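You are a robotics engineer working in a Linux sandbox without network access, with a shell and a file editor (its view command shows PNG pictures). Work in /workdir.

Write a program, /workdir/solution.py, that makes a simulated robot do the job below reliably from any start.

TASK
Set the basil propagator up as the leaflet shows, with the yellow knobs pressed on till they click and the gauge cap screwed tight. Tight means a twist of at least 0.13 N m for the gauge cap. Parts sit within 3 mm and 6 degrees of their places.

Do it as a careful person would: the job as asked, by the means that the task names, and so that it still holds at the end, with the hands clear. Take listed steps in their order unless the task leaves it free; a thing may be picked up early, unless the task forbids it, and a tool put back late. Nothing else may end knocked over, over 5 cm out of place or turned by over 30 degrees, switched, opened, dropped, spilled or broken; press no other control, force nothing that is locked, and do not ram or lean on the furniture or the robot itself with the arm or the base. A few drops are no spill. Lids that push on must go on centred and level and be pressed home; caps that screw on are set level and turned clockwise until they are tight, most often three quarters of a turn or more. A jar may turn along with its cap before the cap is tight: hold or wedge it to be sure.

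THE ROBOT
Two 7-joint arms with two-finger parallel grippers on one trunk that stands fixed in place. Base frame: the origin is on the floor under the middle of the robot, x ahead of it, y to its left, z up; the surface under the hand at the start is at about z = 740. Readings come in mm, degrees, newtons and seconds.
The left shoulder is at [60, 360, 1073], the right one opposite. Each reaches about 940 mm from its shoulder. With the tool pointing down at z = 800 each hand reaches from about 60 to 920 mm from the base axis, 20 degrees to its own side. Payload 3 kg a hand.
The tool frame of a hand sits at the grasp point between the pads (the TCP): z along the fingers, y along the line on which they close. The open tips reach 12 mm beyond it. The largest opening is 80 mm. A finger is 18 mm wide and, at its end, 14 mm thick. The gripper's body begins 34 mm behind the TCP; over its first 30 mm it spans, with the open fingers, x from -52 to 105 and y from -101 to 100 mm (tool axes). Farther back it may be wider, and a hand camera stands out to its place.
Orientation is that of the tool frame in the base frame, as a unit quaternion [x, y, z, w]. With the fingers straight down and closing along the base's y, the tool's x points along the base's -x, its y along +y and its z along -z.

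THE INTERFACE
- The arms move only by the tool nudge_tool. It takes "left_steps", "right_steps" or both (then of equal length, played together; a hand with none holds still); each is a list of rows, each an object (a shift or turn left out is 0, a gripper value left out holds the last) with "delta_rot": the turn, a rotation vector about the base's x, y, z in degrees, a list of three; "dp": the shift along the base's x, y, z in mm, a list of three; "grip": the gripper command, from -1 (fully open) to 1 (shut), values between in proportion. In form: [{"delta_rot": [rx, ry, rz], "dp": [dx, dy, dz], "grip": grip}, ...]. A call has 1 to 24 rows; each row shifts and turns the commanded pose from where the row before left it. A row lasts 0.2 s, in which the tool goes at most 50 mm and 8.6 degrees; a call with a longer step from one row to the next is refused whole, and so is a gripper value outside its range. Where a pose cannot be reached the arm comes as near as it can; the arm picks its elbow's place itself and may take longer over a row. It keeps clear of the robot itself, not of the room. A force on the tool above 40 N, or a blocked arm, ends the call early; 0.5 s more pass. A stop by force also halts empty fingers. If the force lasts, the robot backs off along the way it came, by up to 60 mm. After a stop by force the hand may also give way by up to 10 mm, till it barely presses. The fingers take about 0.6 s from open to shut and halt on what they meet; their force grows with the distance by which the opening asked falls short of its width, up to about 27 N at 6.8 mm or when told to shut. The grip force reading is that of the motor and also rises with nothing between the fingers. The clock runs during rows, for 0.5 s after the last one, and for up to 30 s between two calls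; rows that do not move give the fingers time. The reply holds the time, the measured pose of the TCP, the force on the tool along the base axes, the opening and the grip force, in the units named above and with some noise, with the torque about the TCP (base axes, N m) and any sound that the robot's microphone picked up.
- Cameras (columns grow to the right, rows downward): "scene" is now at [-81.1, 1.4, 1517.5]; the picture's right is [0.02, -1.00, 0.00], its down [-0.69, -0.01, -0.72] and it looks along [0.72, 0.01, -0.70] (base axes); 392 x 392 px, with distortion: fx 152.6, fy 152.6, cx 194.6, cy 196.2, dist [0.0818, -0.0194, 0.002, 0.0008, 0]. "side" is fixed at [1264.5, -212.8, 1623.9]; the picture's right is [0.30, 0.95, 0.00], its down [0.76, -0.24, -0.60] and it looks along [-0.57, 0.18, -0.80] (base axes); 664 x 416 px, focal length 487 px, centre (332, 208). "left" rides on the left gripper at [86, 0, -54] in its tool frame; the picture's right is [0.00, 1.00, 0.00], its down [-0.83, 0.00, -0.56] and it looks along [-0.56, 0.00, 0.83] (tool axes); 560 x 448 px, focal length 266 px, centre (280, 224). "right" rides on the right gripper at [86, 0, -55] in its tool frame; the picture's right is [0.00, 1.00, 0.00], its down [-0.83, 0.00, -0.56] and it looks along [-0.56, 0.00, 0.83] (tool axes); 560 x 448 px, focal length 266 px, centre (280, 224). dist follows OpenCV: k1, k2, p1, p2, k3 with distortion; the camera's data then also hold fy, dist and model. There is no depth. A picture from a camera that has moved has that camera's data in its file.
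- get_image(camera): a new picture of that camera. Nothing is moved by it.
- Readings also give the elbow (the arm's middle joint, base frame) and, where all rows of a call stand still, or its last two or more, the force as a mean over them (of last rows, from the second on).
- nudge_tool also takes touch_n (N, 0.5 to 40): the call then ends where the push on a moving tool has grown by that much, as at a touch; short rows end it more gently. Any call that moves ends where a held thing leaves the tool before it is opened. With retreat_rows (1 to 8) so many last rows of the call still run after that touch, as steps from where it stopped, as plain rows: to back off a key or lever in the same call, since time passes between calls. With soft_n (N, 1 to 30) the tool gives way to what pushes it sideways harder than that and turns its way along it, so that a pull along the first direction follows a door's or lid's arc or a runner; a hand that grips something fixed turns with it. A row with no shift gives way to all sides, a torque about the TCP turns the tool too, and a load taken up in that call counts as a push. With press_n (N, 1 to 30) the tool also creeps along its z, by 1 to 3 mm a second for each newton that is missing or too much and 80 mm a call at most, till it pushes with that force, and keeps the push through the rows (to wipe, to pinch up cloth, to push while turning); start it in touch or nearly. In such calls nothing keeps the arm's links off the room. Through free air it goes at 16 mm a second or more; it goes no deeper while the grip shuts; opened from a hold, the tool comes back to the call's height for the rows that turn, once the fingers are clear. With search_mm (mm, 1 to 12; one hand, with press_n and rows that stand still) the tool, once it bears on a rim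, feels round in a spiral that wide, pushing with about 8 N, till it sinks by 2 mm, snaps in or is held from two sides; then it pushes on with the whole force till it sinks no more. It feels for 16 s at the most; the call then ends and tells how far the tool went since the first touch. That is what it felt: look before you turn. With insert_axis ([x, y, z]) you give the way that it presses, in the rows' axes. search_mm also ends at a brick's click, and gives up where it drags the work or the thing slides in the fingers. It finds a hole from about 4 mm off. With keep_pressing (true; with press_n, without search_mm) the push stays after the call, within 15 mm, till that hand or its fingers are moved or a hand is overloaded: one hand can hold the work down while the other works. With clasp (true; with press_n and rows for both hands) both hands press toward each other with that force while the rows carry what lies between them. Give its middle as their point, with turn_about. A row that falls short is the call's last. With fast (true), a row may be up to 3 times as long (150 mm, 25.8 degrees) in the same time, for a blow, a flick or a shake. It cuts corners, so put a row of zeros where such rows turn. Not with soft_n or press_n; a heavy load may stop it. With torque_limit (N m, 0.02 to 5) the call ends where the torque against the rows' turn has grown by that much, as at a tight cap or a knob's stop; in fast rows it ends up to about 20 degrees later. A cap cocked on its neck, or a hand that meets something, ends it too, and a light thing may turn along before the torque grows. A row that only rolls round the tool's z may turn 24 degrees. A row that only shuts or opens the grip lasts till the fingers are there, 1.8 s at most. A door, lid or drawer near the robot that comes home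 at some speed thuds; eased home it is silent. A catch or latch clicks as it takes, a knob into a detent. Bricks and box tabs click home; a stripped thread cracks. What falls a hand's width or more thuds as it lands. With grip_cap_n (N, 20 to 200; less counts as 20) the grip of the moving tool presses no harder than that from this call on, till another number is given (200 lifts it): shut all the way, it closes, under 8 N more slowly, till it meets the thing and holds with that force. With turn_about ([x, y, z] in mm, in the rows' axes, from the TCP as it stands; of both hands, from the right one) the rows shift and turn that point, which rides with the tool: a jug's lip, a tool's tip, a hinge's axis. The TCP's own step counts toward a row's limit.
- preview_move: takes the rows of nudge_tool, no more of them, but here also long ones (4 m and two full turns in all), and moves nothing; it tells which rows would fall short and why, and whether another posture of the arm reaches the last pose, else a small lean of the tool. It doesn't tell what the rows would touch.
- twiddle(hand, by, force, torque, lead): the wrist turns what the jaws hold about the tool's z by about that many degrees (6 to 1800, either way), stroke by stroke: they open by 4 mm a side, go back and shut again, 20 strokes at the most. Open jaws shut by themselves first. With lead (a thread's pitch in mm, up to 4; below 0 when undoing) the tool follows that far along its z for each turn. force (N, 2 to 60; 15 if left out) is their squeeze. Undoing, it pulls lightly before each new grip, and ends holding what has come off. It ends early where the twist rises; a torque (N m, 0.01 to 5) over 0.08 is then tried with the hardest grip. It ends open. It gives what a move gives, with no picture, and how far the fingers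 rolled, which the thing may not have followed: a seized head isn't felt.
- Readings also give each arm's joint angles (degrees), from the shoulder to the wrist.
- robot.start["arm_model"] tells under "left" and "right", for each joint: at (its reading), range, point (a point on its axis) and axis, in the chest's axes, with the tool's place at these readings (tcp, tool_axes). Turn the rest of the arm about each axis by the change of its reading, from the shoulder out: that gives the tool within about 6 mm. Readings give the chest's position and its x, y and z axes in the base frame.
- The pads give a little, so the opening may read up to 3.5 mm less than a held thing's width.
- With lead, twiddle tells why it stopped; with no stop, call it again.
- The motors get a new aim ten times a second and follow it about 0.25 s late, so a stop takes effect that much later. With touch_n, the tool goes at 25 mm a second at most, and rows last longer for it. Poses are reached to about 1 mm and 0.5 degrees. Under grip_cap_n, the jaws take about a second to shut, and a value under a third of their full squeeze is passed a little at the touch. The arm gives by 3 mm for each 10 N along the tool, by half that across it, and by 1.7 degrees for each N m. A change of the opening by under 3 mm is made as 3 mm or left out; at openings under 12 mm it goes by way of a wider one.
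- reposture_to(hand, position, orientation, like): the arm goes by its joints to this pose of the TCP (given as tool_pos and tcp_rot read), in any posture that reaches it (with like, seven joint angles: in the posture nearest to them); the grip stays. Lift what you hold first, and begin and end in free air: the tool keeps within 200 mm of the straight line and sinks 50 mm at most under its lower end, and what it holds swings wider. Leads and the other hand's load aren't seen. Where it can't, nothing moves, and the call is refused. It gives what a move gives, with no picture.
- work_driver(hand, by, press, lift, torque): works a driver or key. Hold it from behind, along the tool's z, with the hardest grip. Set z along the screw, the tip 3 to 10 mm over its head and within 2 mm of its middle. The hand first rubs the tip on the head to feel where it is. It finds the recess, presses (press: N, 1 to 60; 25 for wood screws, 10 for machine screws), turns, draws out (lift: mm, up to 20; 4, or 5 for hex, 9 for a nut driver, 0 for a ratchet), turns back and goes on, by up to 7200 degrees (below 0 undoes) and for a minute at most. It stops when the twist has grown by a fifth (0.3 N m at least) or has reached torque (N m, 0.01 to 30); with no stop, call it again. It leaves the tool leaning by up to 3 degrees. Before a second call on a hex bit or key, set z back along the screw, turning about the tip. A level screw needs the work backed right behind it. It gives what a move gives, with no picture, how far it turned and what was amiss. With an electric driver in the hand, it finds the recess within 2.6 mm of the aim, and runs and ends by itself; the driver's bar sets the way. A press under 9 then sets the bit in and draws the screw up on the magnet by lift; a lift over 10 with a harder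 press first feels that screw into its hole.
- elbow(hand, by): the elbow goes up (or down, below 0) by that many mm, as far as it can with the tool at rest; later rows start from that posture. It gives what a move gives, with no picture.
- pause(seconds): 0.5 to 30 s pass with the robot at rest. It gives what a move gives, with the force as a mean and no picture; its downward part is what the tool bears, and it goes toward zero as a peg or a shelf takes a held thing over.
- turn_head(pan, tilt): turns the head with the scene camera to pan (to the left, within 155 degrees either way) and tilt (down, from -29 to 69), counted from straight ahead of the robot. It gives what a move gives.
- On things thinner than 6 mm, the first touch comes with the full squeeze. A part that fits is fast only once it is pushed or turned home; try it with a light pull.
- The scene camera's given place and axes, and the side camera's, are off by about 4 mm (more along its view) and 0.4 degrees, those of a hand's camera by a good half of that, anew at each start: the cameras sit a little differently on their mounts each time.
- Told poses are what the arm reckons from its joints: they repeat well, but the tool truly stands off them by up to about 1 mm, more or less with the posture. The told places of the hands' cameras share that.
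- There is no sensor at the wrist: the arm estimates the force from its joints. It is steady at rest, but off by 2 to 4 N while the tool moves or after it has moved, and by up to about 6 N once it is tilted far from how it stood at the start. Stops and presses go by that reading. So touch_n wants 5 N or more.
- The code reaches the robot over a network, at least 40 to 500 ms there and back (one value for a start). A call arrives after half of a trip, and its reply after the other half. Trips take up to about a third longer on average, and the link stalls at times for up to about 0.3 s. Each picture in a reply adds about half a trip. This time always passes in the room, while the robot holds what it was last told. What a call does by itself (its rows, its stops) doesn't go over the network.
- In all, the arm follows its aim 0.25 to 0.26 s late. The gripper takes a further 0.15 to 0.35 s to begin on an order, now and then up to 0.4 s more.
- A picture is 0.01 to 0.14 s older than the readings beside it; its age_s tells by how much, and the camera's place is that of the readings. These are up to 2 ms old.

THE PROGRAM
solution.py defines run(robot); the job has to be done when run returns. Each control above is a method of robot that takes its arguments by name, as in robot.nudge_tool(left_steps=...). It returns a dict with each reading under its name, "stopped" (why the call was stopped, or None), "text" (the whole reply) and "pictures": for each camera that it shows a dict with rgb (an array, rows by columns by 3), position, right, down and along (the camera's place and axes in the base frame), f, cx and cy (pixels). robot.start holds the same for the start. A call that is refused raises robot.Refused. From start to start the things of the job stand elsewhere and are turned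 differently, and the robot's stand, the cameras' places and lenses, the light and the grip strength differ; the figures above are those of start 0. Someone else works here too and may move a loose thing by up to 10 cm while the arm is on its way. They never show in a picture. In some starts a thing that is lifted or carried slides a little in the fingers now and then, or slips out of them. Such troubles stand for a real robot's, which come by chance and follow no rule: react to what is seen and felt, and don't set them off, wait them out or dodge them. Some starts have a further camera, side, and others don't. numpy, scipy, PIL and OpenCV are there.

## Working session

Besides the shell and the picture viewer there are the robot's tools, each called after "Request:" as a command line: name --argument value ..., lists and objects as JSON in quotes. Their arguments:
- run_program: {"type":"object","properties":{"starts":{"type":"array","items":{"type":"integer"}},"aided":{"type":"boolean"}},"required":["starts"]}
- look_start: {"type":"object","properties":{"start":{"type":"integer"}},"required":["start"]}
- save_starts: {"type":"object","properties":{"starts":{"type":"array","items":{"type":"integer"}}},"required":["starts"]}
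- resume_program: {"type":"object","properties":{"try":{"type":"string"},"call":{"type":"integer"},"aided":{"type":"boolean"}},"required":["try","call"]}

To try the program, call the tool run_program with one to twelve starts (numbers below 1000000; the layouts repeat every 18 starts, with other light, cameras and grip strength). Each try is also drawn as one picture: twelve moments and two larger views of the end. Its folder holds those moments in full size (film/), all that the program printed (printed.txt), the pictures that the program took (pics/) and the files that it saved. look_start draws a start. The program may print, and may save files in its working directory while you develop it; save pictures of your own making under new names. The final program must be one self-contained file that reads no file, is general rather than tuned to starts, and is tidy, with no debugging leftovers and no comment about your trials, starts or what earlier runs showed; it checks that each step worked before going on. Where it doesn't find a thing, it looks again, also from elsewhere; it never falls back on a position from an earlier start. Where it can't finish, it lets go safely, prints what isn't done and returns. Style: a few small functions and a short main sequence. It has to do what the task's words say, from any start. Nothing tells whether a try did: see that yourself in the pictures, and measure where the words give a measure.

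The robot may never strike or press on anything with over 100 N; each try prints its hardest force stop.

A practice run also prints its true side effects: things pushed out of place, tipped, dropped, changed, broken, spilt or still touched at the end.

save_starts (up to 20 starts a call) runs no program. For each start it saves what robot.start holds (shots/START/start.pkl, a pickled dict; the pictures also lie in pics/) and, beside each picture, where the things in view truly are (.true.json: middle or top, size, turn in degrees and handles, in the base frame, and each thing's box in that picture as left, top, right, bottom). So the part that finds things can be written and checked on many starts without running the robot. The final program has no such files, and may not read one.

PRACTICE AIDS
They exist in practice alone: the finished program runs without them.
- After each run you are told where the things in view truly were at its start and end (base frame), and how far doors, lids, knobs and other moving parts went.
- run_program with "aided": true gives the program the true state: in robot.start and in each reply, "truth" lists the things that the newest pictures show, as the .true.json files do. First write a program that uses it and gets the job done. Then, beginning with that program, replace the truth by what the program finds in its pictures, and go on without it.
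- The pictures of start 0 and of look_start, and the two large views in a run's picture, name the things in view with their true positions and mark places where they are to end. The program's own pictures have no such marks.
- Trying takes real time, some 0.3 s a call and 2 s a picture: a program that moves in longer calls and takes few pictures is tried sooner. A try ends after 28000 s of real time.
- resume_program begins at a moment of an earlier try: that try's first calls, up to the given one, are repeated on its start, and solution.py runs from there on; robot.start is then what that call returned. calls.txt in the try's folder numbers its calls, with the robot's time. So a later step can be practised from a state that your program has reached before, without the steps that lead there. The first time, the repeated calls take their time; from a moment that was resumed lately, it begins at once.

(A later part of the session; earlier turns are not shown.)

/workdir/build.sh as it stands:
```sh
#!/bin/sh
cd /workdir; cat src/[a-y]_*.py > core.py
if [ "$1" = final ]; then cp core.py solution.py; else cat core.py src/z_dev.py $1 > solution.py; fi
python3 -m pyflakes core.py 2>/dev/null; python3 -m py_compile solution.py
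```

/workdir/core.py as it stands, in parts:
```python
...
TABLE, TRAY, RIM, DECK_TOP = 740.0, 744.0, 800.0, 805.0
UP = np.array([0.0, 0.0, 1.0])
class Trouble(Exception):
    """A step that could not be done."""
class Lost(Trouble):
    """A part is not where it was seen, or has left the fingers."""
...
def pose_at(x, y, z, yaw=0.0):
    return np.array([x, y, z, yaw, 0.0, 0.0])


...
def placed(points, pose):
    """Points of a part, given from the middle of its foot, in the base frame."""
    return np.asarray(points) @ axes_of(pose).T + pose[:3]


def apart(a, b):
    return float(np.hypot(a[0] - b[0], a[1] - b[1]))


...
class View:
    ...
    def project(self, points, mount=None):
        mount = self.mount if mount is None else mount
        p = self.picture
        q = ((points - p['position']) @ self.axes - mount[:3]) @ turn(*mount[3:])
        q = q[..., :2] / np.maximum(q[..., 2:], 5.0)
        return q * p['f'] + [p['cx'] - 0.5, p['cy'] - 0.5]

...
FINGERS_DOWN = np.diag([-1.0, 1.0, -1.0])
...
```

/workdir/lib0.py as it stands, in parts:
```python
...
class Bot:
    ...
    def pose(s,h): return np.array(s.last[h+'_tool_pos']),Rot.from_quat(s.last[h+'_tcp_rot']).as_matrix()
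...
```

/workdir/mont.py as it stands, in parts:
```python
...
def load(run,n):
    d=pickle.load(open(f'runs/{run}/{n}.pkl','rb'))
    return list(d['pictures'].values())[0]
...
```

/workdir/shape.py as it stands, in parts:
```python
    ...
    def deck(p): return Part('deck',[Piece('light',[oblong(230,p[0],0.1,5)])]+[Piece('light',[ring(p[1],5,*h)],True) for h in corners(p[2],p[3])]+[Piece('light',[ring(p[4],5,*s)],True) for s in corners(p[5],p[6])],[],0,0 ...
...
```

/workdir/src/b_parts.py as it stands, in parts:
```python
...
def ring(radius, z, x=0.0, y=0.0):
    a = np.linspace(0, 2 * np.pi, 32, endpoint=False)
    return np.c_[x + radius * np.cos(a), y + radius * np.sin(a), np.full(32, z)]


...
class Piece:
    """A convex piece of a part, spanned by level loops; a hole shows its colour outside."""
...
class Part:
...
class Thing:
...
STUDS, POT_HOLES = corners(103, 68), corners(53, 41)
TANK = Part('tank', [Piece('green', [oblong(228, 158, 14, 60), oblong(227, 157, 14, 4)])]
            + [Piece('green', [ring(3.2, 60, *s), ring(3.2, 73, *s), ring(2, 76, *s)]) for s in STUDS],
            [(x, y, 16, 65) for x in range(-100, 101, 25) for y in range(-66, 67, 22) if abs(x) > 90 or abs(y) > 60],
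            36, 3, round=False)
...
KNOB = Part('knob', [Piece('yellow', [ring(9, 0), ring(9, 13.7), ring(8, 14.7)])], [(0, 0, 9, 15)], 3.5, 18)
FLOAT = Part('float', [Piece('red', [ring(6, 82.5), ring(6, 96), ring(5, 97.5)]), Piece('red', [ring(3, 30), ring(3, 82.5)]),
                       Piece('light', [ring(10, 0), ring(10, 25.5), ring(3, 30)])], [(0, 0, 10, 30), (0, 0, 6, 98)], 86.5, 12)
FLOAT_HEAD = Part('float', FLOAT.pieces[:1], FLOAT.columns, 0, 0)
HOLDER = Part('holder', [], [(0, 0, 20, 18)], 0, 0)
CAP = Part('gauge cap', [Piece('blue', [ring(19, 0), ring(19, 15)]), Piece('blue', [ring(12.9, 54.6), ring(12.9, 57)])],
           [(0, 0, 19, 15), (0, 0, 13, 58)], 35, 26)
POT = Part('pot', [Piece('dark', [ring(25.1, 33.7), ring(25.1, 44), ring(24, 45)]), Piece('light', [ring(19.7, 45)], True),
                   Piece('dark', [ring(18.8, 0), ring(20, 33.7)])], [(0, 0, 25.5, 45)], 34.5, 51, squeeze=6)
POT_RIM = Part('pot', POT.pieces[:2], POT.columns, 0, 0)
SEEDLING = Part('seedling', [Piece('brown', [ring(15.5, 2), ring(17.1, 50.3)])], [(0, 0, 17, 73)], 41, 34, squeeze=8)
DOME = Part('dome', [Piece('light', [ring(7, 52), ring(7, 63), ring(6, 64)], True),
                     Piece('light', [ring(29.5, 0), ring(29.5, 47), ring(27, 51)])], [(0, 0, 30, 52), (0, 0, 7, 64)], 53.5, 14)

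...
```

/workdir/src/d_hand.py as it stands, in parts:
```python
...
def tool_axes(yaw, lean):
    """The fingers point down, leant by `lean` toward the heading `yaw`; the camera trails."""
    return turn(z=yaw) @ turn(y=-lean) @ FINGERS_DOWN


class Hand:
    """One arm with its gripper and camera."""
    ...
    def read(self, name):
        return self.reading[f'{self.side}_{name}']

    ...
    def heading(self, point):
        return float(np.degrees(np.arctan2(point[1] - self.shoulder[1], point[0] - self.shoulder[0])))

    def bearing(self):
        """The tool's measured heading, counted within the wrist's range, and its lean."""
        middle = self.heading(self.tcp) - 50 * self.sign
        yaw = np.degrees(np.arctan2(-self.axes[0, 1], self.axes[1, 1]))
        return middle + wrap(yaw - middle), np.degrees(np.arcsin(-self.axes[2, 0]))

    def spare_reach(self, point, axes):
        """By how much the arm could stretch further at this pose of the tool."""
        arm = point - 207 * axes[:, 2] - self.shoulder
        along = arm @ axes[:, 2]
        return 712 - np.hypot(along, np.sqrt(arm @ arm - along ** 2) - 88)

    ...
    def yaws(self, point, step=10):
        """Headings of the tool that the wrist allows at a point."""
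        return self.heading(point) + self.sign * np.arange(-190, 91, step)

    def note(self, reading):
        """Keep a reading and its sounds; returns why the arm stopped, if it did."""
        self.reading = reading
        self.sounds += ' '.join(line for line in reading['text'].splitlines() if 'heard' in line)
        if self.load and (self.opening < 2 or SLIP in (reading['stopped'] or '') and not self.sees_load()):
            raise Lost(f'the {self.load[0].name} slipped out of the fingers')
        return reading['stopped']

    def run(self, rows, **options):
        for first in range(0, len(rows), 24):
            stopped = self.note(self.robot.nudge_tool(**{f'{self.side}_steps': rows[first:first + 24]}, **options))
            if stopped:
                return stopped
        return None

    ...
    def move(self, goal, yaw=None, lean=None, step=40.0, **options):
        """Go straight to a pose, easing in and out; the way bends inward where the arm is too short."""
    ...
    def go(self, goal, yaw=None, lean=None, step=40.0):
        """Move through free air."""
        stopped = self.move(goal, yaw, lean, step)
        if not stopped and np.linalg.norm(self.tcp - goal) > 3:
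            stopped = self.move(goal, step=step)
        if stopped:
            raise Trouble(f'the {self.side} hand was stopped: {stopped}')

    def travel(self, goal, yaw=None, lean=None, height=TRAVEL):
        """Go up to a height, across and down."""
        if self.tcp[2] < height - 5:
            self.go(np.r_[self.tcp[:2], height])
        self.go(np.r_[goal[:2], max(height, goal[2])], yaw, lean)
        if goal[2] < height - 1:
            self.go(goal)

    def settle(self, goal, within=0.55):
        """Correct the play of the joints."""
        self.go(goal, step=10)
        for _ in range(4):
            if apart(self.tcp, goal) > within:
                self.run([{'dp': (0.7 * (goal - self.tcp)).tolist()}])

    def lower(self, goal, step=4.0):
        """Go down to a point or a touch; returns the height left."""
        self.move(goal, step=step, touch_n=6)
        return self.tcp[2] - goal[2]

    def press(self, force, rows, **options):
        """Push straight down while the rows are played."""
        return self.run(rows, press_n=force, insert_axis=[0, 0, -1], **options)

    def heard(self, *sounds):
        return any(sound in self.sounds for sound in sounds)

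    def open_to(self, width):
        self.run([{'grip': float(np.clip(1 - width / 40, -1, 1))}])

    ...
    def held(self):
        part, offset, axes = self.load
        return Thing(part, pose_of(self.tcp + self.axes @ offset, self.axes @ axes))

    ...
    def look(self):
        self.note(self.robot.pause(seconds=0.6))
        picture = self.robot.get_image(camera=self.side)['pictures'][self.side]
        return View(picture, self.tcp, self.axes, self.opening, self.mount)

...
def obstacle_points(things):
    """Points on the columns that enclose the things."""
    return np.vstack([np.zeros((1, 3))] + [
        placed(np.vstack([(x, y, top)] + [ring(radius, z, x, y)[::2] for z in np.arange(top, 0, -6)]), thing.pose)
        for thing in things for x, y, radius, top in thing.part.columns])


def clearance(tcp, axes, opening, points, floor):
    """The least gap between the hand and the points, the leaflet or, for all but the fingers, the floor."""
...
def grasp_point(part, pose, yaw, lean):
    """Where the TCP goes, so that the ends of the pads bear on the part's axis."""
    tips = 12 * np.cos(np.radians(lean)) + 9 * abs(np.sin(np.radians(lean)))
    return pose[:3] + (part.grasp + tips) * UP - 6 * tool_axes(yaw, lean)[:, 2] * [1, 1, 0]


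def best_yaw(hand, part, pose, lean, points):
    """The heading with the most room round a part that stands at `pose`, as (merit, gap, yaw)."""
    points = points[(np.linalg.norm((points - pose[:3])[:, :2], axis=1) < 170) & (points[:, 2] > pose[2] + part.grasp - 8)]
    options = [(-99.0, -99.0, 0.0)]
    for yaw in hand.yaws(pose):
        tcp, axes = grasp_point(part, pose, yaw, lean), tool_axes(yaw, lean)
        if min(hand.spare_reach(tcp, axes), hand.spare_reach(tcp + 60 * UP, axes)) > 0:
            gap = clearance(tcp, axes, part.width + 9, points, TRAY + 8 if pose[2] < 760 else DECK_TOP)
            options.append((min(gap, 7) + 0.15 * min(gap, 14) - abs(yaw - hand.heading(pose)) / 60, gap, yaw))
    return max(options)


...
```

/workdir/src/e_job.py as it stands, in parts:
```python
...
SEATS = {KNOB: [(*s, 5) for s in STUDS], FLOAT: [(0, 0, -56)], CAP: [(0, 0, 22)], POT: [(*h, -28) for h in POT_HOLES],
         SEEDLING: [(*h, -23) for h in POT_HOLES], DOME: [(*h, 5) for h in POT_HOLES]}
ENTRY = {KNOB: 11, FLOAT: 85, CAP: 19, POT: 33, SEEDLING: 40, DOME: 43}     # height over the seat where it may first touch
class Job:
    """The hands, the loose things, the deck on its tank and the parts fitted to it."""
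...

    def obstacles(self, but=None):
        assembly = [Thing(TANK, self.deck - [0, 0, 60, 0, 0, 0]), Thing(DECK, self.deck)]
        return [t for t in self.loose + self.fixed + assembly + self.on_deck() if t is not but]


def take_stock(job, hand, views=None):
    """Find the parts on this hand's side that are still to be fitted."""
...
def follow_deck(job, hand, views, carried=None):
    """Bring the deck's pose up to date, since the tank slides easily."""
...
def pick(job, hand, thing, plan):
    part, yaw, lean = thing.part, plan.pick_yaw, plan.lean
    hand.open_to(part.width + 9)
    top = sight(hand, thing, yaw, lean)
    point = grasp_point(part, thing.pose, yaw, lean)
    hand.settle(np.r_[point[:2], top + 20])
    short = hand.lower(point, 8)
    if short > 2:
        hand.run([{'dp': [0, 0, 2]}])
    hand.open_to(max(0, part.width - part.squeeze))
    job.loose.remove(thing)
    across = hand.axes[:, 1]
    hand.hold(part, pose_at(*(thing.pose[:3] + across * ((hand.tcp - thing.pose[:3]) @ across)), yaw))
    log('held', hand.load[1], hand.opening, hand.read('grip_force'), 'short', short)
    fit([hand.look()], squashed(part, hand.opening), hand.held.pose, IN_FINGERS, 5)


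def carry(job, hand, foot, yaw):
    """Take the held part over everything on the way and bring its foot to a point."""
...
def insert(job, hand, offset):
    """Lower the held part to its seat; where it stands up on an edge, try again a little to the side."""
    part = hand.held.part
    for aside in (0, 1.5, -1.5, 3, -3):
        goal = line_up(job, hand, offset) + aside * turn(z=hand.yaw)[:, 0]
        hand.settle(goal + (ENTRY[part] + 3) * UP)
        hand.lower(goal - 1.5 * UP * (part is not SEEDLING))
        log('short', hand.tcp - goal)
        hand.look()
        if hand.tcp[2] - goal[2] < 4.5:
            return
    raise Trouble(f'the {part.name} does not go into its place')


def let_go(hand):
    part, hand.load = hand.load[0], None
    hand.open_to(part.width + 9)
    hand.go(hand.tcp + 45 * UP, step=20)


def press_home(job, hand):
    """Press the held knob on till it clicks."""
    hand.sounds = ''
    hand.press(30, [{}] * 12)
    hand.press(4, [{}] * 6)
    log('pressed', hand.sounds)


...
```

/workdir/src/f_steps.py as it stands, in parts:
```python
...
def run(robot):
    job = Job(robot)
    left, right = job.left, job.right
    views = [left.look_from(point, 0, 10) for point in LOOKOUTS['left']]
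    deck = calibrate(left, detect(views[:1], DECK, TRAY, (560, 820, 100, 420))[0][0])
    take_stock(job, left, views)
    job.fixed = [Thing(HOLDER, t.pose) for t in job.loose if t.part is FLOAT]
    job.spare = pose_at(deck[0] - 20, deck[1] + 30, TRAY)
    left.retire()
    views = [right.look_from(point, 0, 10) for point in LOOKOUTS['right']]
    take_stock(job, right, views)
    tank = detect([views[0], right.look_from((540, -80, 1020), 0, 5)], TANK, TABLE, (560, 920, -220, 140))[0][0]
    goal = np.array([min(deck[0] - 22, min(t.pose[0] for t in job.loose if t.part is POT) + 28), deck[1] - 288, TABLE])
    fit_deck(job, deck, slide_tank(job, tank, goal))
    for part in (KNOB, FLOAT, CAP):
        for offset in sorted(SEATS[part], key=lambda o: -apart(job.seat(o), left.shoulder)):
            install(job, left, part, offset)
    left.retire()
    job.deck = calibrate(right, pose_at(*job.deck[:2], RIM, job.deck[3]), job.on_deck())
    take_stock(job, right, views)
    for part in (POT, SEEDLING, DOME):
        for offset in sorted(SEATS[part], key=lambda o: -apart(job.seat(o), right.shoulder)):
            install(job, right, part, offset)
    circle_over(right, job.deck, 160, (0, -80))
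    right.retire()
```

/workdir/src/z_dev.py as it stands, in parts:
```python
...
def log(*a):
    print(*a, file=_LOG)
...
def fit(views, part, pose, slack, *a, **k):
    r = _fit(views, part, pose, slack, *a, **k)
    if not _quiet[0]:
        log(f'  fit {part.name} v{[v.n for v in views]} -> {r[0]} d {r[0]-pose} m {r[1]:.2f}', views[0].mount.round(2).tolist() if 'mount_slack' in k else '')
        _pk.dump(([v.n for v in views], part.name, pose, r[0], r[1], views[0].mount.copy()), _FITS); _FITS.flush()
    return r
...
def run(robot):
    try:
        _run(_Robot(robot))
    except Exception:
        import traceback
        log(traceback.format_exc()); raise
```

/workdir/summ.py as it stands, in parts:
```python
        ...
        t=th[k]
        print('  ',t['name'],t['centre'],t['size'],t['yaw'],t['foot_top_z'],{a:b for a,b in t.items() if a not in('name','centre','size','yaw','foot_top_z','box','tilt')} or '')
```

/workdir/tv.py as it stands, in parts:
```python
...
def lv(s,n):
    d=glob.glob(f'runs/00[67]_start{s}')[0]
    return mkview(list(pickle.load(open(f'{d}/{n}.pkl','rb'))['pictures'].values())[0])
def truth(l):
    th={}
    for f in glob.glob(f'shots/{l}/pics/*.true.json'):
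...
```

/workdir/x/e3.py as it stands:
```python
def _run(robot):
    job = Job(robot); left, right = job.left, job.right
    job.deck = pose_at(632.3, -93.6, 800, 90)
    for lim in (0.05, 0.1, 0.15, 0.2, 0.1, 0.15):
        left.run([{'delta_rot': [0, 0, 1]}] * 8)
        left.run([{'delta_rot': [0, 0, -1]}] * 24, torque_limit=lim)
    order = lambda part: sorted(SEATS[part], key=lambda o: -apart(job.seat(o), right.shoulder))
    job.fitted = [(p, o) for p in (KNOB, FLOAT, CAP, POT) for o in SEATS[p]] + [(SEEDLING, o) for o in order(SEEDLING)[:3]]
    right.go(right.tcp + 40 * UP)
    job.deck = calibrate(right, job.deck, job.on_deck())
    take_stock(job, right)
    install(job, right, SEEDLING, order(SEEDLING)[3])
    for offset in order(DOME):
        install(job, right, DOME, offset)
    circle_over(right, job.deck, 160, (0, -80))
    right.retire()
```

View /workdir/v/m.png

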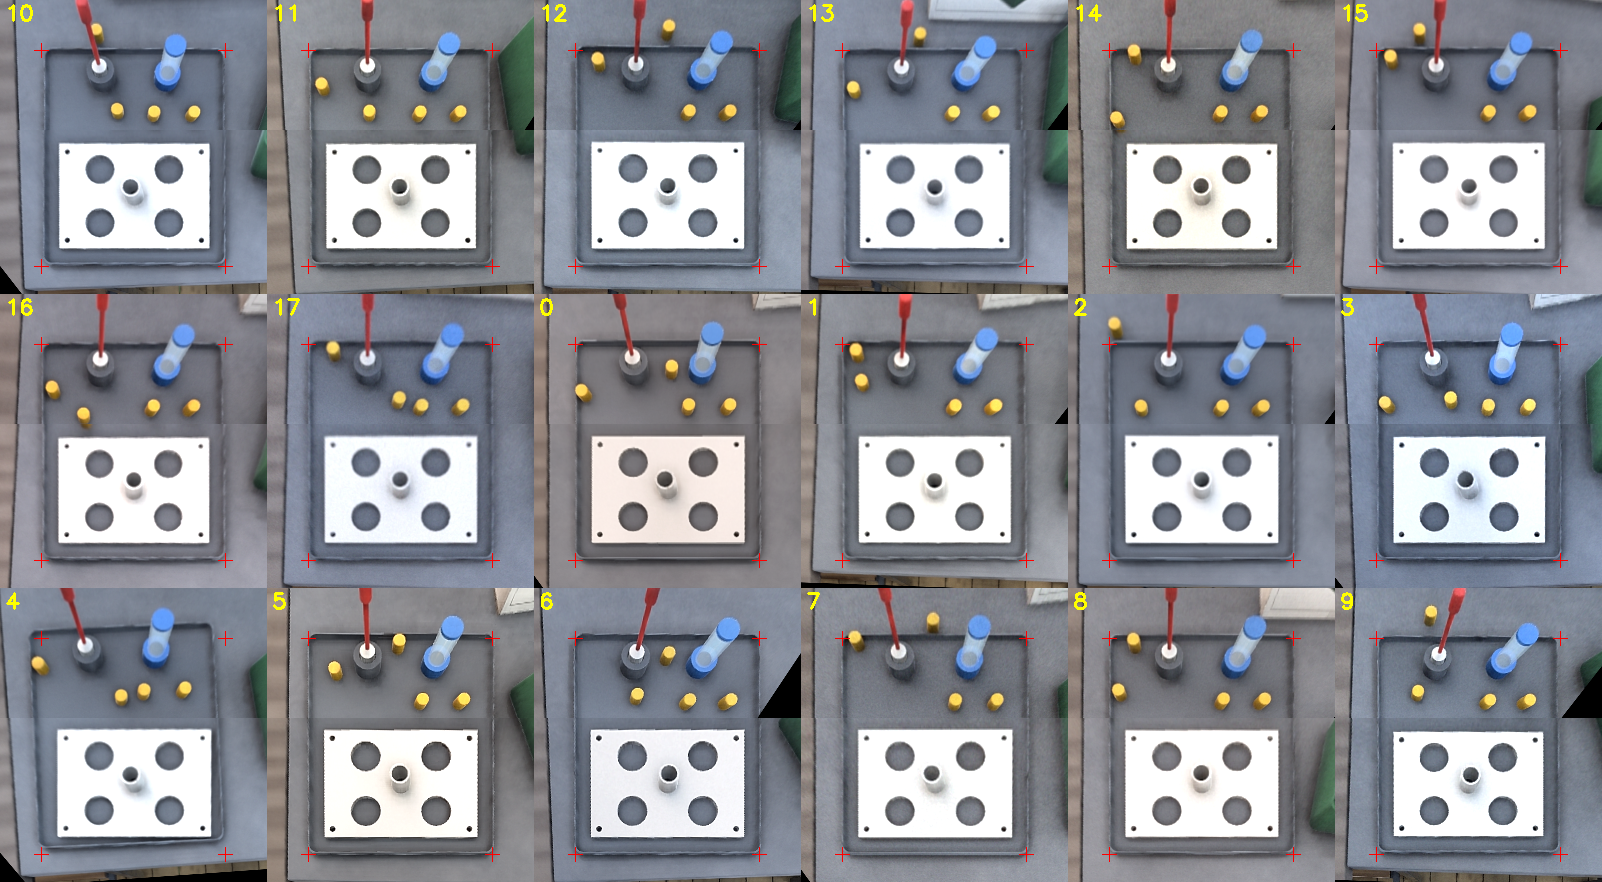

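```bash
cd /workdir; python3 - <<'E'
p='src/b_parts.py'; s=open(p).read()
s=s.replace("[Piece('light', [ring(7, 52), ring(7, 63), ring(6, 64)], True),\n                     Piece('light', [ring(29.5, 0), ring(29.5, 47), ring(27, 51)])]",
"[Piece('light', [ring(7, 50), ring(7, 61), ring(6, 62)], True),\n                     Piece('light', [ring(29.5, 0), ring(29.5, 45), ring(27, 49)])]").replace("(0, 0, 7, 64)], 53.5, 14)","(0, 0, 7, 64)], 53, 14)")
s=s.replace("HOLDER = ","""TRAY_RIM = Part('tray', [], [(x, y, 3, 8) for x in range(87, 214, 6) for y in (-136, 136)]
                + [(213, y, 3, 8) for y in range(-130, 131, 6)], 0, 0)
HOLDER = """)
open(p,'w').write(s)

p='src/d_hand.py'; s=open(p).read()
i=s.index('def best_yaw'); 
s=s[:i]+'''def best_yaw(hand, part, pose, lean, things):
    """The heading with the most room round a part that stands at `pose`, as (merit, gap, yaw).

    To come down on the tray's rim does no harm, it only makes the grip shallow."""
    hard, soft = (points[(np.linalg.norm((points - pose[:3])[:, :2], axis=1) < 170) & (points[:, 2] > pose[2] + part.grasp - 8)]
                  for points in things)
    floor = TRAY + 8 if pose[2] < 760 else DECK_TOP
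    options = [(-99.0, -99.0, 0.0)]
    for yaw in hand.yaws(pose):
        tcp, axes = grasp_point(part, pose, yaw, lean), tool_axes(yaw, lean)
        if hand.spare_reach(tcp, axes) > 0:
            gap = clearance(tcp, axes, part.width + 9, hard, floor)
            room = min(gap, 4 + clearance(tcp, axes, part.width + 9, soft, floor))
            options.append((min(room, 7) + 0.15 * min(room, 14) - abs(yaw - hand.heading(pose)) / 60, gap, yaw))
    return max(options)


@dataclass
class Plan:
    lean: float
    pick_yaw: float
    place_yaw: float
    gap: float


def plan_transfer(hand, part, source, target, things):
    """The most upright way to take a part from `source` to `target` with room for the hand."""
    rim = obstacle_points([t for t in things if t.part is TRAY_RIM])
    beside = obstacle_points([t for t in things if t.part is not TRAY_RIM])
    above = obstacle_points([t for t in things if t.part not in (TRAY_RIM, TANK) and not (part is SEEDLING and apart(t.pose, target) < 5)])
    options = []
    for lean in (0, 6, -6, 12, -12, 18, -18, 23, -23, 28, -28, -33):
        pick, place = best_yaw(hand, part, source, lean, (beside, rim)), best_yaw(hand, part, target, lean, (above, rim))
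        merit = min(pick[0], place[0]) + 0.3 * (pick[0] + place[0]) - abs(lean) / 6
        options.append((merit, Plan(lean, pick[2], place[2], min(pick[1], place[1]))))
    return max(options, key=lambda option: option[0])[1]


'''
open(p,'w').write(s)

p='src/e_job.py'; s=open(p).read()
s=s.replace("DOME: [(*h, 5) for h in POT_HOLES]}","DOME: [(*h, 6) for h in POT_HOLES]}")
s=s.replace("hand.lower(goal - 1.5 * UP * (part is not SEEDLING))","hand.lower(goal - 2 * UP * (part in (KNOB, CAP)))")
s=s.replace("        hand.run([{'dp': [0, 0, 2]}])","        hand.run([{'dp': [0, 0, 1.2]}])")
i=s.index('def press_home')
s=s[:i]+'''def press_home(job, hand, offset):
    """Press the held knob on till it clicks; if the grip gives way first, push on its top."""
    hand.press(30, [{}] * 12)
    hand.press(4, [{}] * 6)
    let_go(hand)
    for _ in range(3):
        if hand.heard('snap', 'click'):
            return
        log('push on top')
        follow_deck(job, hand, [hand.look()])
        hand.open_to(0)
        top = job.seat(offset)[:3] + 15 * UP - hand.axes @ [9 * np.sign(hand.lean), 0, 12]
        hand.settle(top + 10 * UP)
        hand.move(top - 16 * UP, step=2, touch_n=36)
        hand.go(top + 45 * UP, step=20)
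    if not hand.heard('snap', 'click'):
        raise Trouble('a knob does not click')


def grip_cap(job, hand, depth):
    """Put the open, upright hand round the cap that stands on the neck."""
    yaw = hand.heading(job.deck) + 30
    hand.go(np.r_[job.deck[:2], hand.tcp[2]], yaw, 0.0)
    follow_deck(job, hand, [hand.look()])
    hand.settle(grasp_point(CAP, job.seat(SEATS[CAP][0]), yaw, 0.0) - depth * UP)


def screw_tight(job, hand):
    """Run the cap down its thread, then tighten it while pressing on it, so that the tank cannot turn along."""
    let_go(hand)
    grip_cap(job, hand, 0)
    hand.look()
    hand.note(hand.robot.twiddle(hand=hand.side, by=1080, force=15, torque=0.08, lead=3))
    log(hand.reading['text'].split('tilt')[-1][15:].replace('\\n', '|'))
    tight = 0
    for _ in range(12):
        grip_cap(job, hand, 6)
        hand.open_to(0)
        hand.press(14, [{}] * 5, keep_pressing=True)
        stopped = hand.press(14, [{'delta_rot': [0, 0, -1.5]}] * 24, torque_limit=0.35)
        log('twist', stopped, hand.bearing()[0] - hand.yaw)
        hand.open_to(CAP.width + 12)
        tight = tight + 1 if 'torque' in (stopped or '') else 0
        if tight == 2:
            return hand.go(hand.tcp + 45 * UP, step=20)
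    raise Trouble('the gauge cap does not get tight')


def choose(job, hand, part, seat):
    """The handiest loose part of a kind and the plan to fit it; a tall part in the way is put aside."""
    plans = [(plan_transfer(hand, part, t.pose, seat, job.obstacles(t)), t) for t in job.loose if t.part is part]
    if not plans:
        raise Lost(f'no {part.name} is to be found')
    plan, thing = max(plans, key=lambda p: min(p[0].gap, 8) - abs(p[0].lean) / 20)
    for tall in [t for t in job.loose if t.part in (FLOAT, CAP) and t is not thing and plan.gap < 3.5]:
        if plan_transfer(hand, part, thing.pose, seat, job.obstacles(thing, tall)).gap > plan.gap + 2:
            park(job, hand, tall)
            return choose(job, hand, part, seat)
    return thing, plan


def install(job, hand, part, offset):
    for _ in range(3):
        try:
            seat = job.seat(offset)
            thing, plan = choose(job, hand, part, seat)
            log('INSTALL', part.name, offset, np.array([plan.lean, plan.pick_yaw, plan.place_yaw, plan.gap]), thing.pose)
            pick(job, hand, thing, plan)
            carry(job, hand, seat[:3] + (ENTRY[part] + 50) * UP, plan.place_yaw)
            hand.sounds = ''
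            insert(job, hand, offset)
            if part is KNOB:
                press_home(job, hand, offset)
            elif part is CAP:
                screw_tight(job, hand)
            else:
                let_go(hand)
            job.fitted.append((part, offset))
            view = hand.look()
            follow_deck(job, hand, [view])
            fit([view], {POT: POT_RIM, FLOAT: FLOAT_HEAD}.get(part, part), job.seat(offset), [2, 2, 3, 0, 0, 0], 6)
            return
        except Lost as trouble:
            print('LOST', hand.reading['clock'], trouble, hand.tcp)
            log('LOST', trouble)
            hand.load = None
            hand.open_to(80)
            hand.look()
            hand.travel(np.r_[hand.tcp[:2], 980], lean=0.0)
            hand.look()
            take_stock(job, hand)
    print('SKIPPED', part.name)


def park(job, hand, thing):
    spot = job.spare + [0, 70 * (thing.part is CAP), 0, 0, 0, 0]
    plan = plan_transfer(hand, thing.part, thing.pose, spot, job.obstacles(thing))
    log('PARK', thing.part.name, plan)
    pick(job, hand, thing, plan)
    carry(job, hand, spot[:3] + 12 * UP, plan.place_yaw)
    hand.lower(hand.tcp - 13 * UP)
    job.loose.append(Thing(thing.part, pose_at(*hand.held.pose[:2], TRAY)))
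    let_go(hand)


'''
s=s.replace('''    def obstacles(self, but=None):''','''    def obstacles(self, *but):''').replace("if t is not but]","if t not in but]")
open(p,'w').write(s)
p='src/f_steps.py'; s=open(p).read()
s=s.replace("if t.part is FLOAT]\n","if t.part is FLOAT] + [Thing(TRAY_RIM, deck - [0, 0, 0, 90, 0, 0])]\n")
s=s.replace("take_stock(job, right, views)\n    for part in (POT","take_stock(job, right)\n    for part in (POT")
open(p,'w').write(s)
p='src/z_dev.py'; s=open(p).read()
s=s.replace("        log(traceback.format_exc()); raise","        log(traceback.format_exc()); print('CRASH', traceback.format_exc().splitlines()[-1][:200])\n        for c in ('scene', 'left', 'right'): robot.get_image(camera=c)")
open(p,'w').write(s)
E
./build.sh; cat > tp.py <<'E'
from tv import *
import os,core
class Fake:
    start=pickle.load(open('shots/0/start.pkl','rb'))
L=Hand(Fake,'left');R=Hand(Fake,'right')
D=pickle.load(open('v/lay.pkl','rb'))
for l in range(18):
    kn,fl,cap=D[l]
    T=truth(l); d=[t for t in T if 'deck' in t['name']][0]; dk=d['centre']; pt=min([t['centre'] for t in T if 'pot' in t['name']])
    job=Job(Fake); job.deck=pose_at(min(dk[0]-22,pt[0]+28),dk[1]-288,800,90)
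    job.fixed=[Thing(HOLDER,fl),Thing(TRAY_RIM,pose_at(*dk[:2],744,d['yaw']+90))]
    job.loose=[Thing(KNOB,k) for k in kn]+[Thing(FLOAT,fl),Thing(CAP,cap)]
    out=[]
    def park(job,hand,thing):
        out.append('park '+thing.part.name); thing.pose=pose_at(dk[0]-20,dk[1]+30+70*(thing.part is CAP),744)
    core.park=park; t0=time.time()
    for part in (KNOB,FLOAT,CAP):
        for o in sorted(SEATS[part], key=lambda o: -apart(job.seat(o), L.shoulder)):
            t,P=choose(job,L,part,job.seat(o)); job.loose.remove(t); job.fitted.append((part,o))
            rim=clearance(grasp_point(part,t.pose,P.pick_yaw,P.lean),tool_axes(P.pick_yaw,P.lean),part.width+9,obstacle_points(job.fixed[1:]),0)
            out.append(f'{part.name[0]} l{P.lean} y{P.pick_yaw:.0f}/{P.place_yaw:.0f} g{P.gap:.0f}'+(f' RIM{rim:.0f}' if rim<3 else ''))
    print(l,' | '.join(out),f'{time.time()-t0:.0f}s')
E
python3 tp.py
```

```text
0 k l6 y22/-35 g13 | k l0 y-12/-21 g13 | k l0 y-6/-41 g10 RIM0 | park float | k l18 y-55/-26 g7 | f l0 y-4/-31 g2 | g l6 y-9/-31 g50 5s
1 k l6 y-12/-39 g10 | k l0 y70/-46 g9 | k l0 y20/-26 g11 RIM0 | k l0 y-6/-31 g16 | f l0 y-5/-36 g2 | g l0 y-12/-36 g50 4s
2 k l12 y-12/-38 g17 | k l0 y-6/-45 g16 | k l0 y-3/-25 g13 | k l18 y10/-31 g7 | f l0 y-5/-35 g2 | g l6 y-12/-35 g50 3s
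3 k l0 y22/-36 g9 | k l0 y-13/-22 g14 | k l0 y84/-43 g23 | k l6 y-14/-27 g8 | f l0 y-2/-32 g2 | g l6 y-9/-32 g50 5s
4 k l0 y-12/-37 g15 | k l0 y-46/-22 g13 | k l0 y-95/-43 g15 | k l0 y23/-28 g10 | f l0 y-1/-33 g2 | g l0 y-8/-33 g50 2s
5 k l6 y-10/-38 g10 | k l0 y-5/-44 g15 | k l6 y-30/-24 g7 | k l12 y-7/-30 g0 RIM0 | f l0 y-4/-34 g2 | g l6 y-11/-34 g50 4s
6 k l18 y10/-31 g22 | k l6 y-15/-47 g10 | k l6 y-39/-28 g9 | park float | k l18 y-52/-34 g5 RIM0 | f l0 y-13/-38 g2 | g l6 y-16/-38 g50 5s
7 k l6 y-12/-35 g14 | k l0 y22/-21 g11 | park float | k l12 y3/-41 g17 RIM0 | k l23 y6/-26 g4 | f l0 y-4/-31 g2 | g l6 y-9/-31 g50 3s
8 k l12 y-11/-38 g17 | k l0 y-5/-45 g16 | k l0 y1/-25 g9 RIM0 | park float | k l12 y-1/-31 g6 RIM0 | f l0 y-8/-35 g2 | g l6 y-12/-35 g48 3s
9 k l18 y-15/-31 g16 | k l0 y-9/-48 g12 | k l6 y13/-29 g8 | park float | k l23 y3/-35 g12 | f l0 y-14/-39 g2 | g l6 y-15/-39 g50 3s
10 k l0 y-12/-36 g13 | k l0 y-13/-22 g8 | k l0 y23/-43 g8 | park float | k l18 y9/-27 g12 | f l0 y-3/-32 g2 | g l0 y-8/-32 g50 4s
11 k l6 y-45/-38 g11 | k l0 y19/-44 g9 | k l0 y-16/-24 g11 | k l0 y-90/-30 g5 | f l0 y-5/-34 g2 | g l0 y-12/-34 g50 4s
12 k l12 y-6/-39 g15 | k l6 y-12/-45 g10 | k l6 y39/-26 g5 RIM0 | park float | k l23 y12/-31 g11 | f l0 y-9/-35 g2 | g l6 y-12/-35 g50 3s
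13 k l6 y-90/-39 g17 | k l0 y-6/-46 g15 | k l6 y-12/-26 g9 | park float | k l18 y13/-32 g14 | f l0 y-10/-36 g2 | g l0 y-12/-36 g50 4s
14 k l6 y0/-39 g34 RIM0 | k l0 y-6/-46 g14 | k l6 y-11/-26 g9 | park float | k l18 y-2/-31 g5 RIM0 | f l0 y-8/-36 g2 | g l6 y-12/-36 g48 4s
15 k l6 y-6/-39 g19 | k l12 y-11/-46 g16 | k l6 y30/-26 g5 RIM0 | park float | k l18 y-2/-32 g14 | f l0 y-9/-36 g2 | g l6 y-12/-36 g50 3s
16 k l12 y1/-38 g11 RIM0 | k l0 y-13/-45 g12 | k l0 y-5/-25 g15 | k l6 y-11/-31 g9 | f l0 y-4/-35 g2 | g l6 y-11/-35 g44 4s
17 k l12 y-5/-38 g20 | k l0 y-88/-44 g10 | k l6 y-11/-24 g10 | k l28 y-40/-30 g5 RIM0 | f l0 y-4/-34 g2 | g l6 y-11/-34 g50 4s
```

```bash
cd /workdir; cat > tp2.py <<'E'
from tv import *
class Fake:
    start=pickle.load(open('shots/0/start.pkl','rb'))
L=Hand(Fake,'left')
D=pickle.load(open('v/lay.pkl','rb'))
for l in (5,6,7,8,14,17,12,15,1):
    kn,fl,cap=D[l]
    T=truth(l); d=[t for t in T if 'deck' in t['name']][0]; dk=d['centre']
    rim=obstacle_points([Thing(TRAY_RIM,pose_at(*dk[:2],744,d['yaw']+90))])
    for k in kn:
        if k[0]-dk[0]<160: continue
        print(l,k[:2],'rel',k[:2]-dk[:2],'to float',k[:2]-fl[:2],'reach',round(L.spare_reach(k[:3]+15*UP,FINGERS_DOWN)))
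        for name,th in (('all',[Thing(FLOAT,fl),Thing(CAP,cap)]),('nofloat',[Thing(CAP,cap)]),('none',[])):
            hard=obstacle_points(th+[Thing(HOLDER,fl)]+[Thing(KNOB,o) for o in kn if o is not k])
            o=''
            for lean in (0,6,12,18,23,-6,-12,-18):
                m,g,y=best_yaw(L,KNOB,k,lean,(hard,rim))
                r=clearance(grasp_point(KNOB,k,y,lean),tool_axes(y,lean),27,rim,0)
                o+=f' | l{lean} y{y:.0f} g{g:.0f} r{r:.0f}' if m>-50 else ''
            print('   ',name,o)
E
python3 tp2.py
```

```text
5 [832.5 357.3] rel [165.5 104.3] to float [-13.1  48.3] reach 19
    all  | l0 y-40 g4 r4 | l6 y-30 g7 r3 | l12 y-30 g6 r3 | l18 y-70 g10 r10 | l23 y-60 g14 r10 | l-6 y60 g5 r5 | l-12 y80 g0 r0 | l-18 y90 g0 r3
    nofloat  | l0 y-50 g14 r6 | l6 y-50 g16 r6 | l12 y-60 g13 r10 | l18 y-60 g16 r10 | l23 y-60 g15 r10 | l-6 y-50 g11 r6 | l-12 y-110 g8 r8 | l-18 y-100 g7 r7
    none  | l0 y-50 g14 r6 | l6 y-50 g16 r6 | l12 y-60 g13 r10 | l18 y-60 g16 r10 | l23 y-60 g15 r10 | l-6 y-50 g11 r6 | l-12 y-110 g8 r8 | l-18 y-100 g7 r7
5 [874.6 263.2] rel [207.6  10.2] to float [ 29.  -45.8] reach -28
    all  | l12 y-7 g0 r0 | l18 y-7 g0 r0 | l23 y-7 g0 r0 | l-12 y-147 g-8 r-8 | l-18 y-147 g0 r0
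    nofloat  | l12 y23 g1 r0 | l18 y33 g1 r0 | l23 y-7 g0 r0 | l-12 y-147 g-8 r-8 | l-18 y-147 g0 r0
    none  | l12 y-7 g4 r0 | l18 y-17 g6 r0 | l23 y-17 g5 r0 | l-12 y-147 g-8 r-8 | l-18 y-147 g2 r0
6 [851.2 190.6] rel [190.2  -7.4] to float [  8.5 -50.6] reach -17
    all  | l6 y-12 g0 r5 | l12 y-12 g0 r4 | l18 y-12 g0 r4 | l23 y-12 g0 r5 | l-6 y-202 g-1 r-1 | l-12 y-132 g0 r0 | l-18 y-132 g0 r0
    nofloat  | l6 y-12 g0 r5 | l12 y-52 g2 r0 | l18 y-52 g5 r0 | l23 y-52 g6 r0 | l-6 y-202 g-1 r-1 | l-12 y-132 g0 r0 | l-18 y-132 g0 r0
    none  | l6 y-32 g5 r0 | l12 y-42 g7 r0 | l18 y-42 g6 r0 | l23 y-42 g4 r0 | l-6 y-202 g-1 r-1 | l-12 y-132 g5 r0 | l-18 y-132 g5 r0
7 [883.7 409.4] rel [213.7 118.4] to float [32.7 66.5] reach -33
    all  | l12 y23 g1 r0 | l18 y3 g0 r0 | l23 y3 g0 r0 | l-12 y-147 g-17 r-17 | l-18 y-147 g-7 r-7
    nofloat  | l12 y3 g17 r0 | l18 y3 g16 r0 | l23 y3 g14 r0 | l-12 y-147 g-17 r-17 | l-18 y-147 g-7 r-7
    none  | l12 y3 g17 r0 | l18 y3 g16 r0 | l23 y3 g14 r0 | l-12 y-147 g-17 r-17 | l-18 y-147 g-7 r-7
7 [910.9 294.7] rel [240.9   3.7] to float [ 59.9 -48.2] reach -61
    all  | l23 y-4 g0 r9
    nofloat  | l23 y6 g4 r8
    none  | l23 y-4 g9 r9
8 [882.7 349.4] rel [203.7 106.4] to float [30.  52.4] reach -30
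    all  | l12 y-1 g0 r0 | l18 y-1 g0 r0 | l23 y-1 g0 r0 | l-12 y-151 g-18 r-18 | l-18 y-151 g-8 r-8
    nofloat  | l12 y-1 g6 r0 | l18 y-1 g5 r0 | l23 y-1 g5 r0 | l-12 y-151 g-18 r-18 | l-18 y-151 g-8 r-8
    none  | l12 y-1 g6 r0 | l18 y-1 g5 r0 | l23 y-1 g5 r0 | l-12 y-151 g-18 r-18 | l-18 y-151 g-8 r-8
14 [890.9 338.1] rel [209.9  97.1] to float [33.8 49.3] reach -39
    all  | l18 y-2 g0 r0 | l23 y-2 g0 r0 | l-18 y-152 g-16 r-16
    nofloat  | l18 y-2 g5 r0 | l23 y8 g7 r0 | l-18 y-152 g-16 r-16
    none  | l18 y-2 g5 r0 | l23 y8 g7 r0 | l-18 y-152 g-16 r-16
17 [871.4 356.1] rel [204.4 108.1] to float [25.8 51.5] reach -19
    all  | l6 y-0 g0 r0 | l12 y-0 g0 r0 | l18 y-0 g0 r0 | l23 y-40 g2 r0 | l-6 y-180 g-22 r-22 | l-12 y-140 g-5 r-5 | l-18 y-150 g0 r0
    nofloat  | l6 y-0 g5 r0 | l12 y-0 g5 r0 | l18 y-0 g4 r0 | l23 y20 g7 r0 | l-6 y-180 g-22 r-22 | l-12 y-140 g-5 r-5 | l-18 y-150 g3 r0
    none  | l6 y-0 g5 r0 | l12 y-0 g5 r0 | l18 y-0 g4 r0 | l23 y20 g7 r0 | l-6 y-180 g-22 r-22 | l-12 y-140 g-5 r-5 | l-18 y-150 g3 r0
12 [855.1 346.8] rel [196.1 109.8] to float [19.1 55.3] reach -3
    all  | l6 y39 g5 r0 | l12 y-41 g2 r0 | l18 y-41 g8 r0 | l23 y-41 g8 r0 | l-6 y-141 g5 r0 | l-12 y-131 g0 r0 | l-18 y-131 g0 r0
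    nofloat  | l6 y-1 g5 r0 | l12 y-1 g5 r0 | l18 y-1 g4 r0 | l23 y-11 g5 r0 | l-6 y-141 g6 r0 | l-12 y-141 g11 r0 | l-18 y-131 g4 r0
    none  | l6 y-1 g5 r0 | l12 y-1 g5 r0 | l18 y-1 g4 r0 | l23 y-11 g5 r0 | l-6 y-141 g6 r0 | l-12 y-141 g11 r0 | l-18 y-131 g4 r0
12 [904.3 243.2] rel [245.3   6.2] to float [ 68.2 -48.4] reach -60
    all  | l23 y-8 g0 r14
    nofloat  | l23 y12 g8 r12
    none  | l23 y-8 g14 r14
15 [859.  364.4] rel [194.  127.4] to float [21.9 67.7] reach -7
    all  | l6 y30 g5 r0 | l12 y-40 g7 r0 | l18 y-40 g11 r0 | l23 y-30 g4 r0 | l-6 y-140 g2 r0 | l-12 y-140 g0 r0 | l-18 y-140 g0 r0
    nofloat  | l6 y0 g15 r0 | l12 y0 g15 r0 | l18 y0 g14 r0 | l23 y0 g13 r0 | l-6 y-140 g2 r0 | l-12 y-140 g6 r0 | l-18 y-140 g10 r0
    none  | l6 y0 g15 r0 | l12 y0 g15 r0 | l18 y0 g14 r0 | l23 y0 g13 r0 | l-6 y-140 g2 r0 | l-12 y-140 g6 r0 | l-18 y-140 g10 r0
15 [898.9 323.6] rel [233.9  86.6] to float [61.8 26.9] reach -47
    all  | l18 y-2 g0 r11 | l23 y-2 g0 r10 | l-18 y-152 g-24 r-24
    nofloat  | l18 y-2 g14 r11 | l23 y-2 g12 r10 | l-18 y-152 g-24 r-24
    none  | l18 y-2 g14 r11 | l23 y-2 g15 r10 | l-18 y-152 g-24 r-24
1 [847.3 363.2] rel [198.3 122.2] to float [22.7 67.6] reach 5
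    all  | l0 y20 g11 r0 | l6 y30 g5 r0 | l12 y-40 g6 r0 | l18 y-40 g9 r0 | l23 y-40 g9 r0 | l-6 y-140 g5 r0 | l-12 y-130 g0 r0 | l-18 y-120 g0 r0
    nofloat  | l0 y0 g16 r0 | l6 y0 g15 r0 | l12 y0 g15 r0 | l18 y0 g14 r0 | l23 y0 g13 r0 | l-6 y-140 g14 r0 | l-12 y-130 g7 r0 | l-18 y-130 g10 r0
    none  | l0 y0 g16 r0 | l6 y0 g15 r0 | l12 y0 g15 r0 | l18 y0 g14 r0 | l23 y0 g13 r0 | l-6 y-140 g14 r0 | l-12 y-130 g7 r0 | l-18 y-130 g10 r0
```

```bash
cd /workdir; python3 - <<'E'
from tv import *
D=pickle.load(open('v/lay.pkl','rb'))
ims=[]
for l in (5,7,8,14,17,12,1,16):
    s=[s for s in range(100,118) if s%18==l][0]
    v=lv(s,'L1'); kn,fl,cap=D[l]
    d=[t for t in truth(l) if 'deck' in t['name']][0]
    print(l,d['yaw'],[(t['centre'],t['tilt'],t['foot_top_z']) for t in truth(l) if 'knob' in t['name']])
    c=v.project(fl[:3]+[0,15,0]); x,y=int(c[0]),int(c[1])
    im=v.picture['rgb'][y-55:y+55,x-105:x+95,::-1]
    im=np.clip(im*(110/np.median(im)),0,255).astype(np.uint8)
    im=cv2.resize(im,None,fx=3.5,fy=3.5,interpolation=cv2.INTER_CUBIC)
    P=placed([(cx,cy,8) for cx,cy,r,h in TRAY_RIM.columns],pose_at(*d['centre'][:2],744,d['yaw']+90))
    for q in v.project(P): cv2.circle(im,tuple(np.int32((q-[x-105,y-55]+.5)*3.5)),1,(0,0,255),-1)
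    im=im[::-1,::-1].copy(); cv2.putText(im,str(l),(5,20),0,0.7,(0,255,255),2); ims.append(im)
cv2.imwrite('v/m.png',np.vstack([np.hstack(ims[i:i+2]) for i in range(0,len(ims),2)]))
E
```

```text
5 -89.0 [([874.0, 260.0, 751.0], 0, [744.0, 759.0])]
7 -90.0 [([882.0, 407.0, 751.0], 0, [744.0, 759.0])]
8 -90.0 [([813.0, 368.0, 751.0], 0, [744.0, 759.0])]
14 -91.0 [([895.0, 338.0, 751.0], 0, [744.0, 759.0])]
17 -88.0 [([870.0, 355.0, 751.0], 0, [744.0, 759.0])]
12 -89.0 [([910.0, 240.0, 747.0], 0, [740.0, 755.0])]
1 -88.0 [([804.0, 356.0, 751.0], 0, [744.0, 759.0])]
16 -87.0 [([828.0, 370.0, 751.0], 0, [744.0, 759.0])]
```

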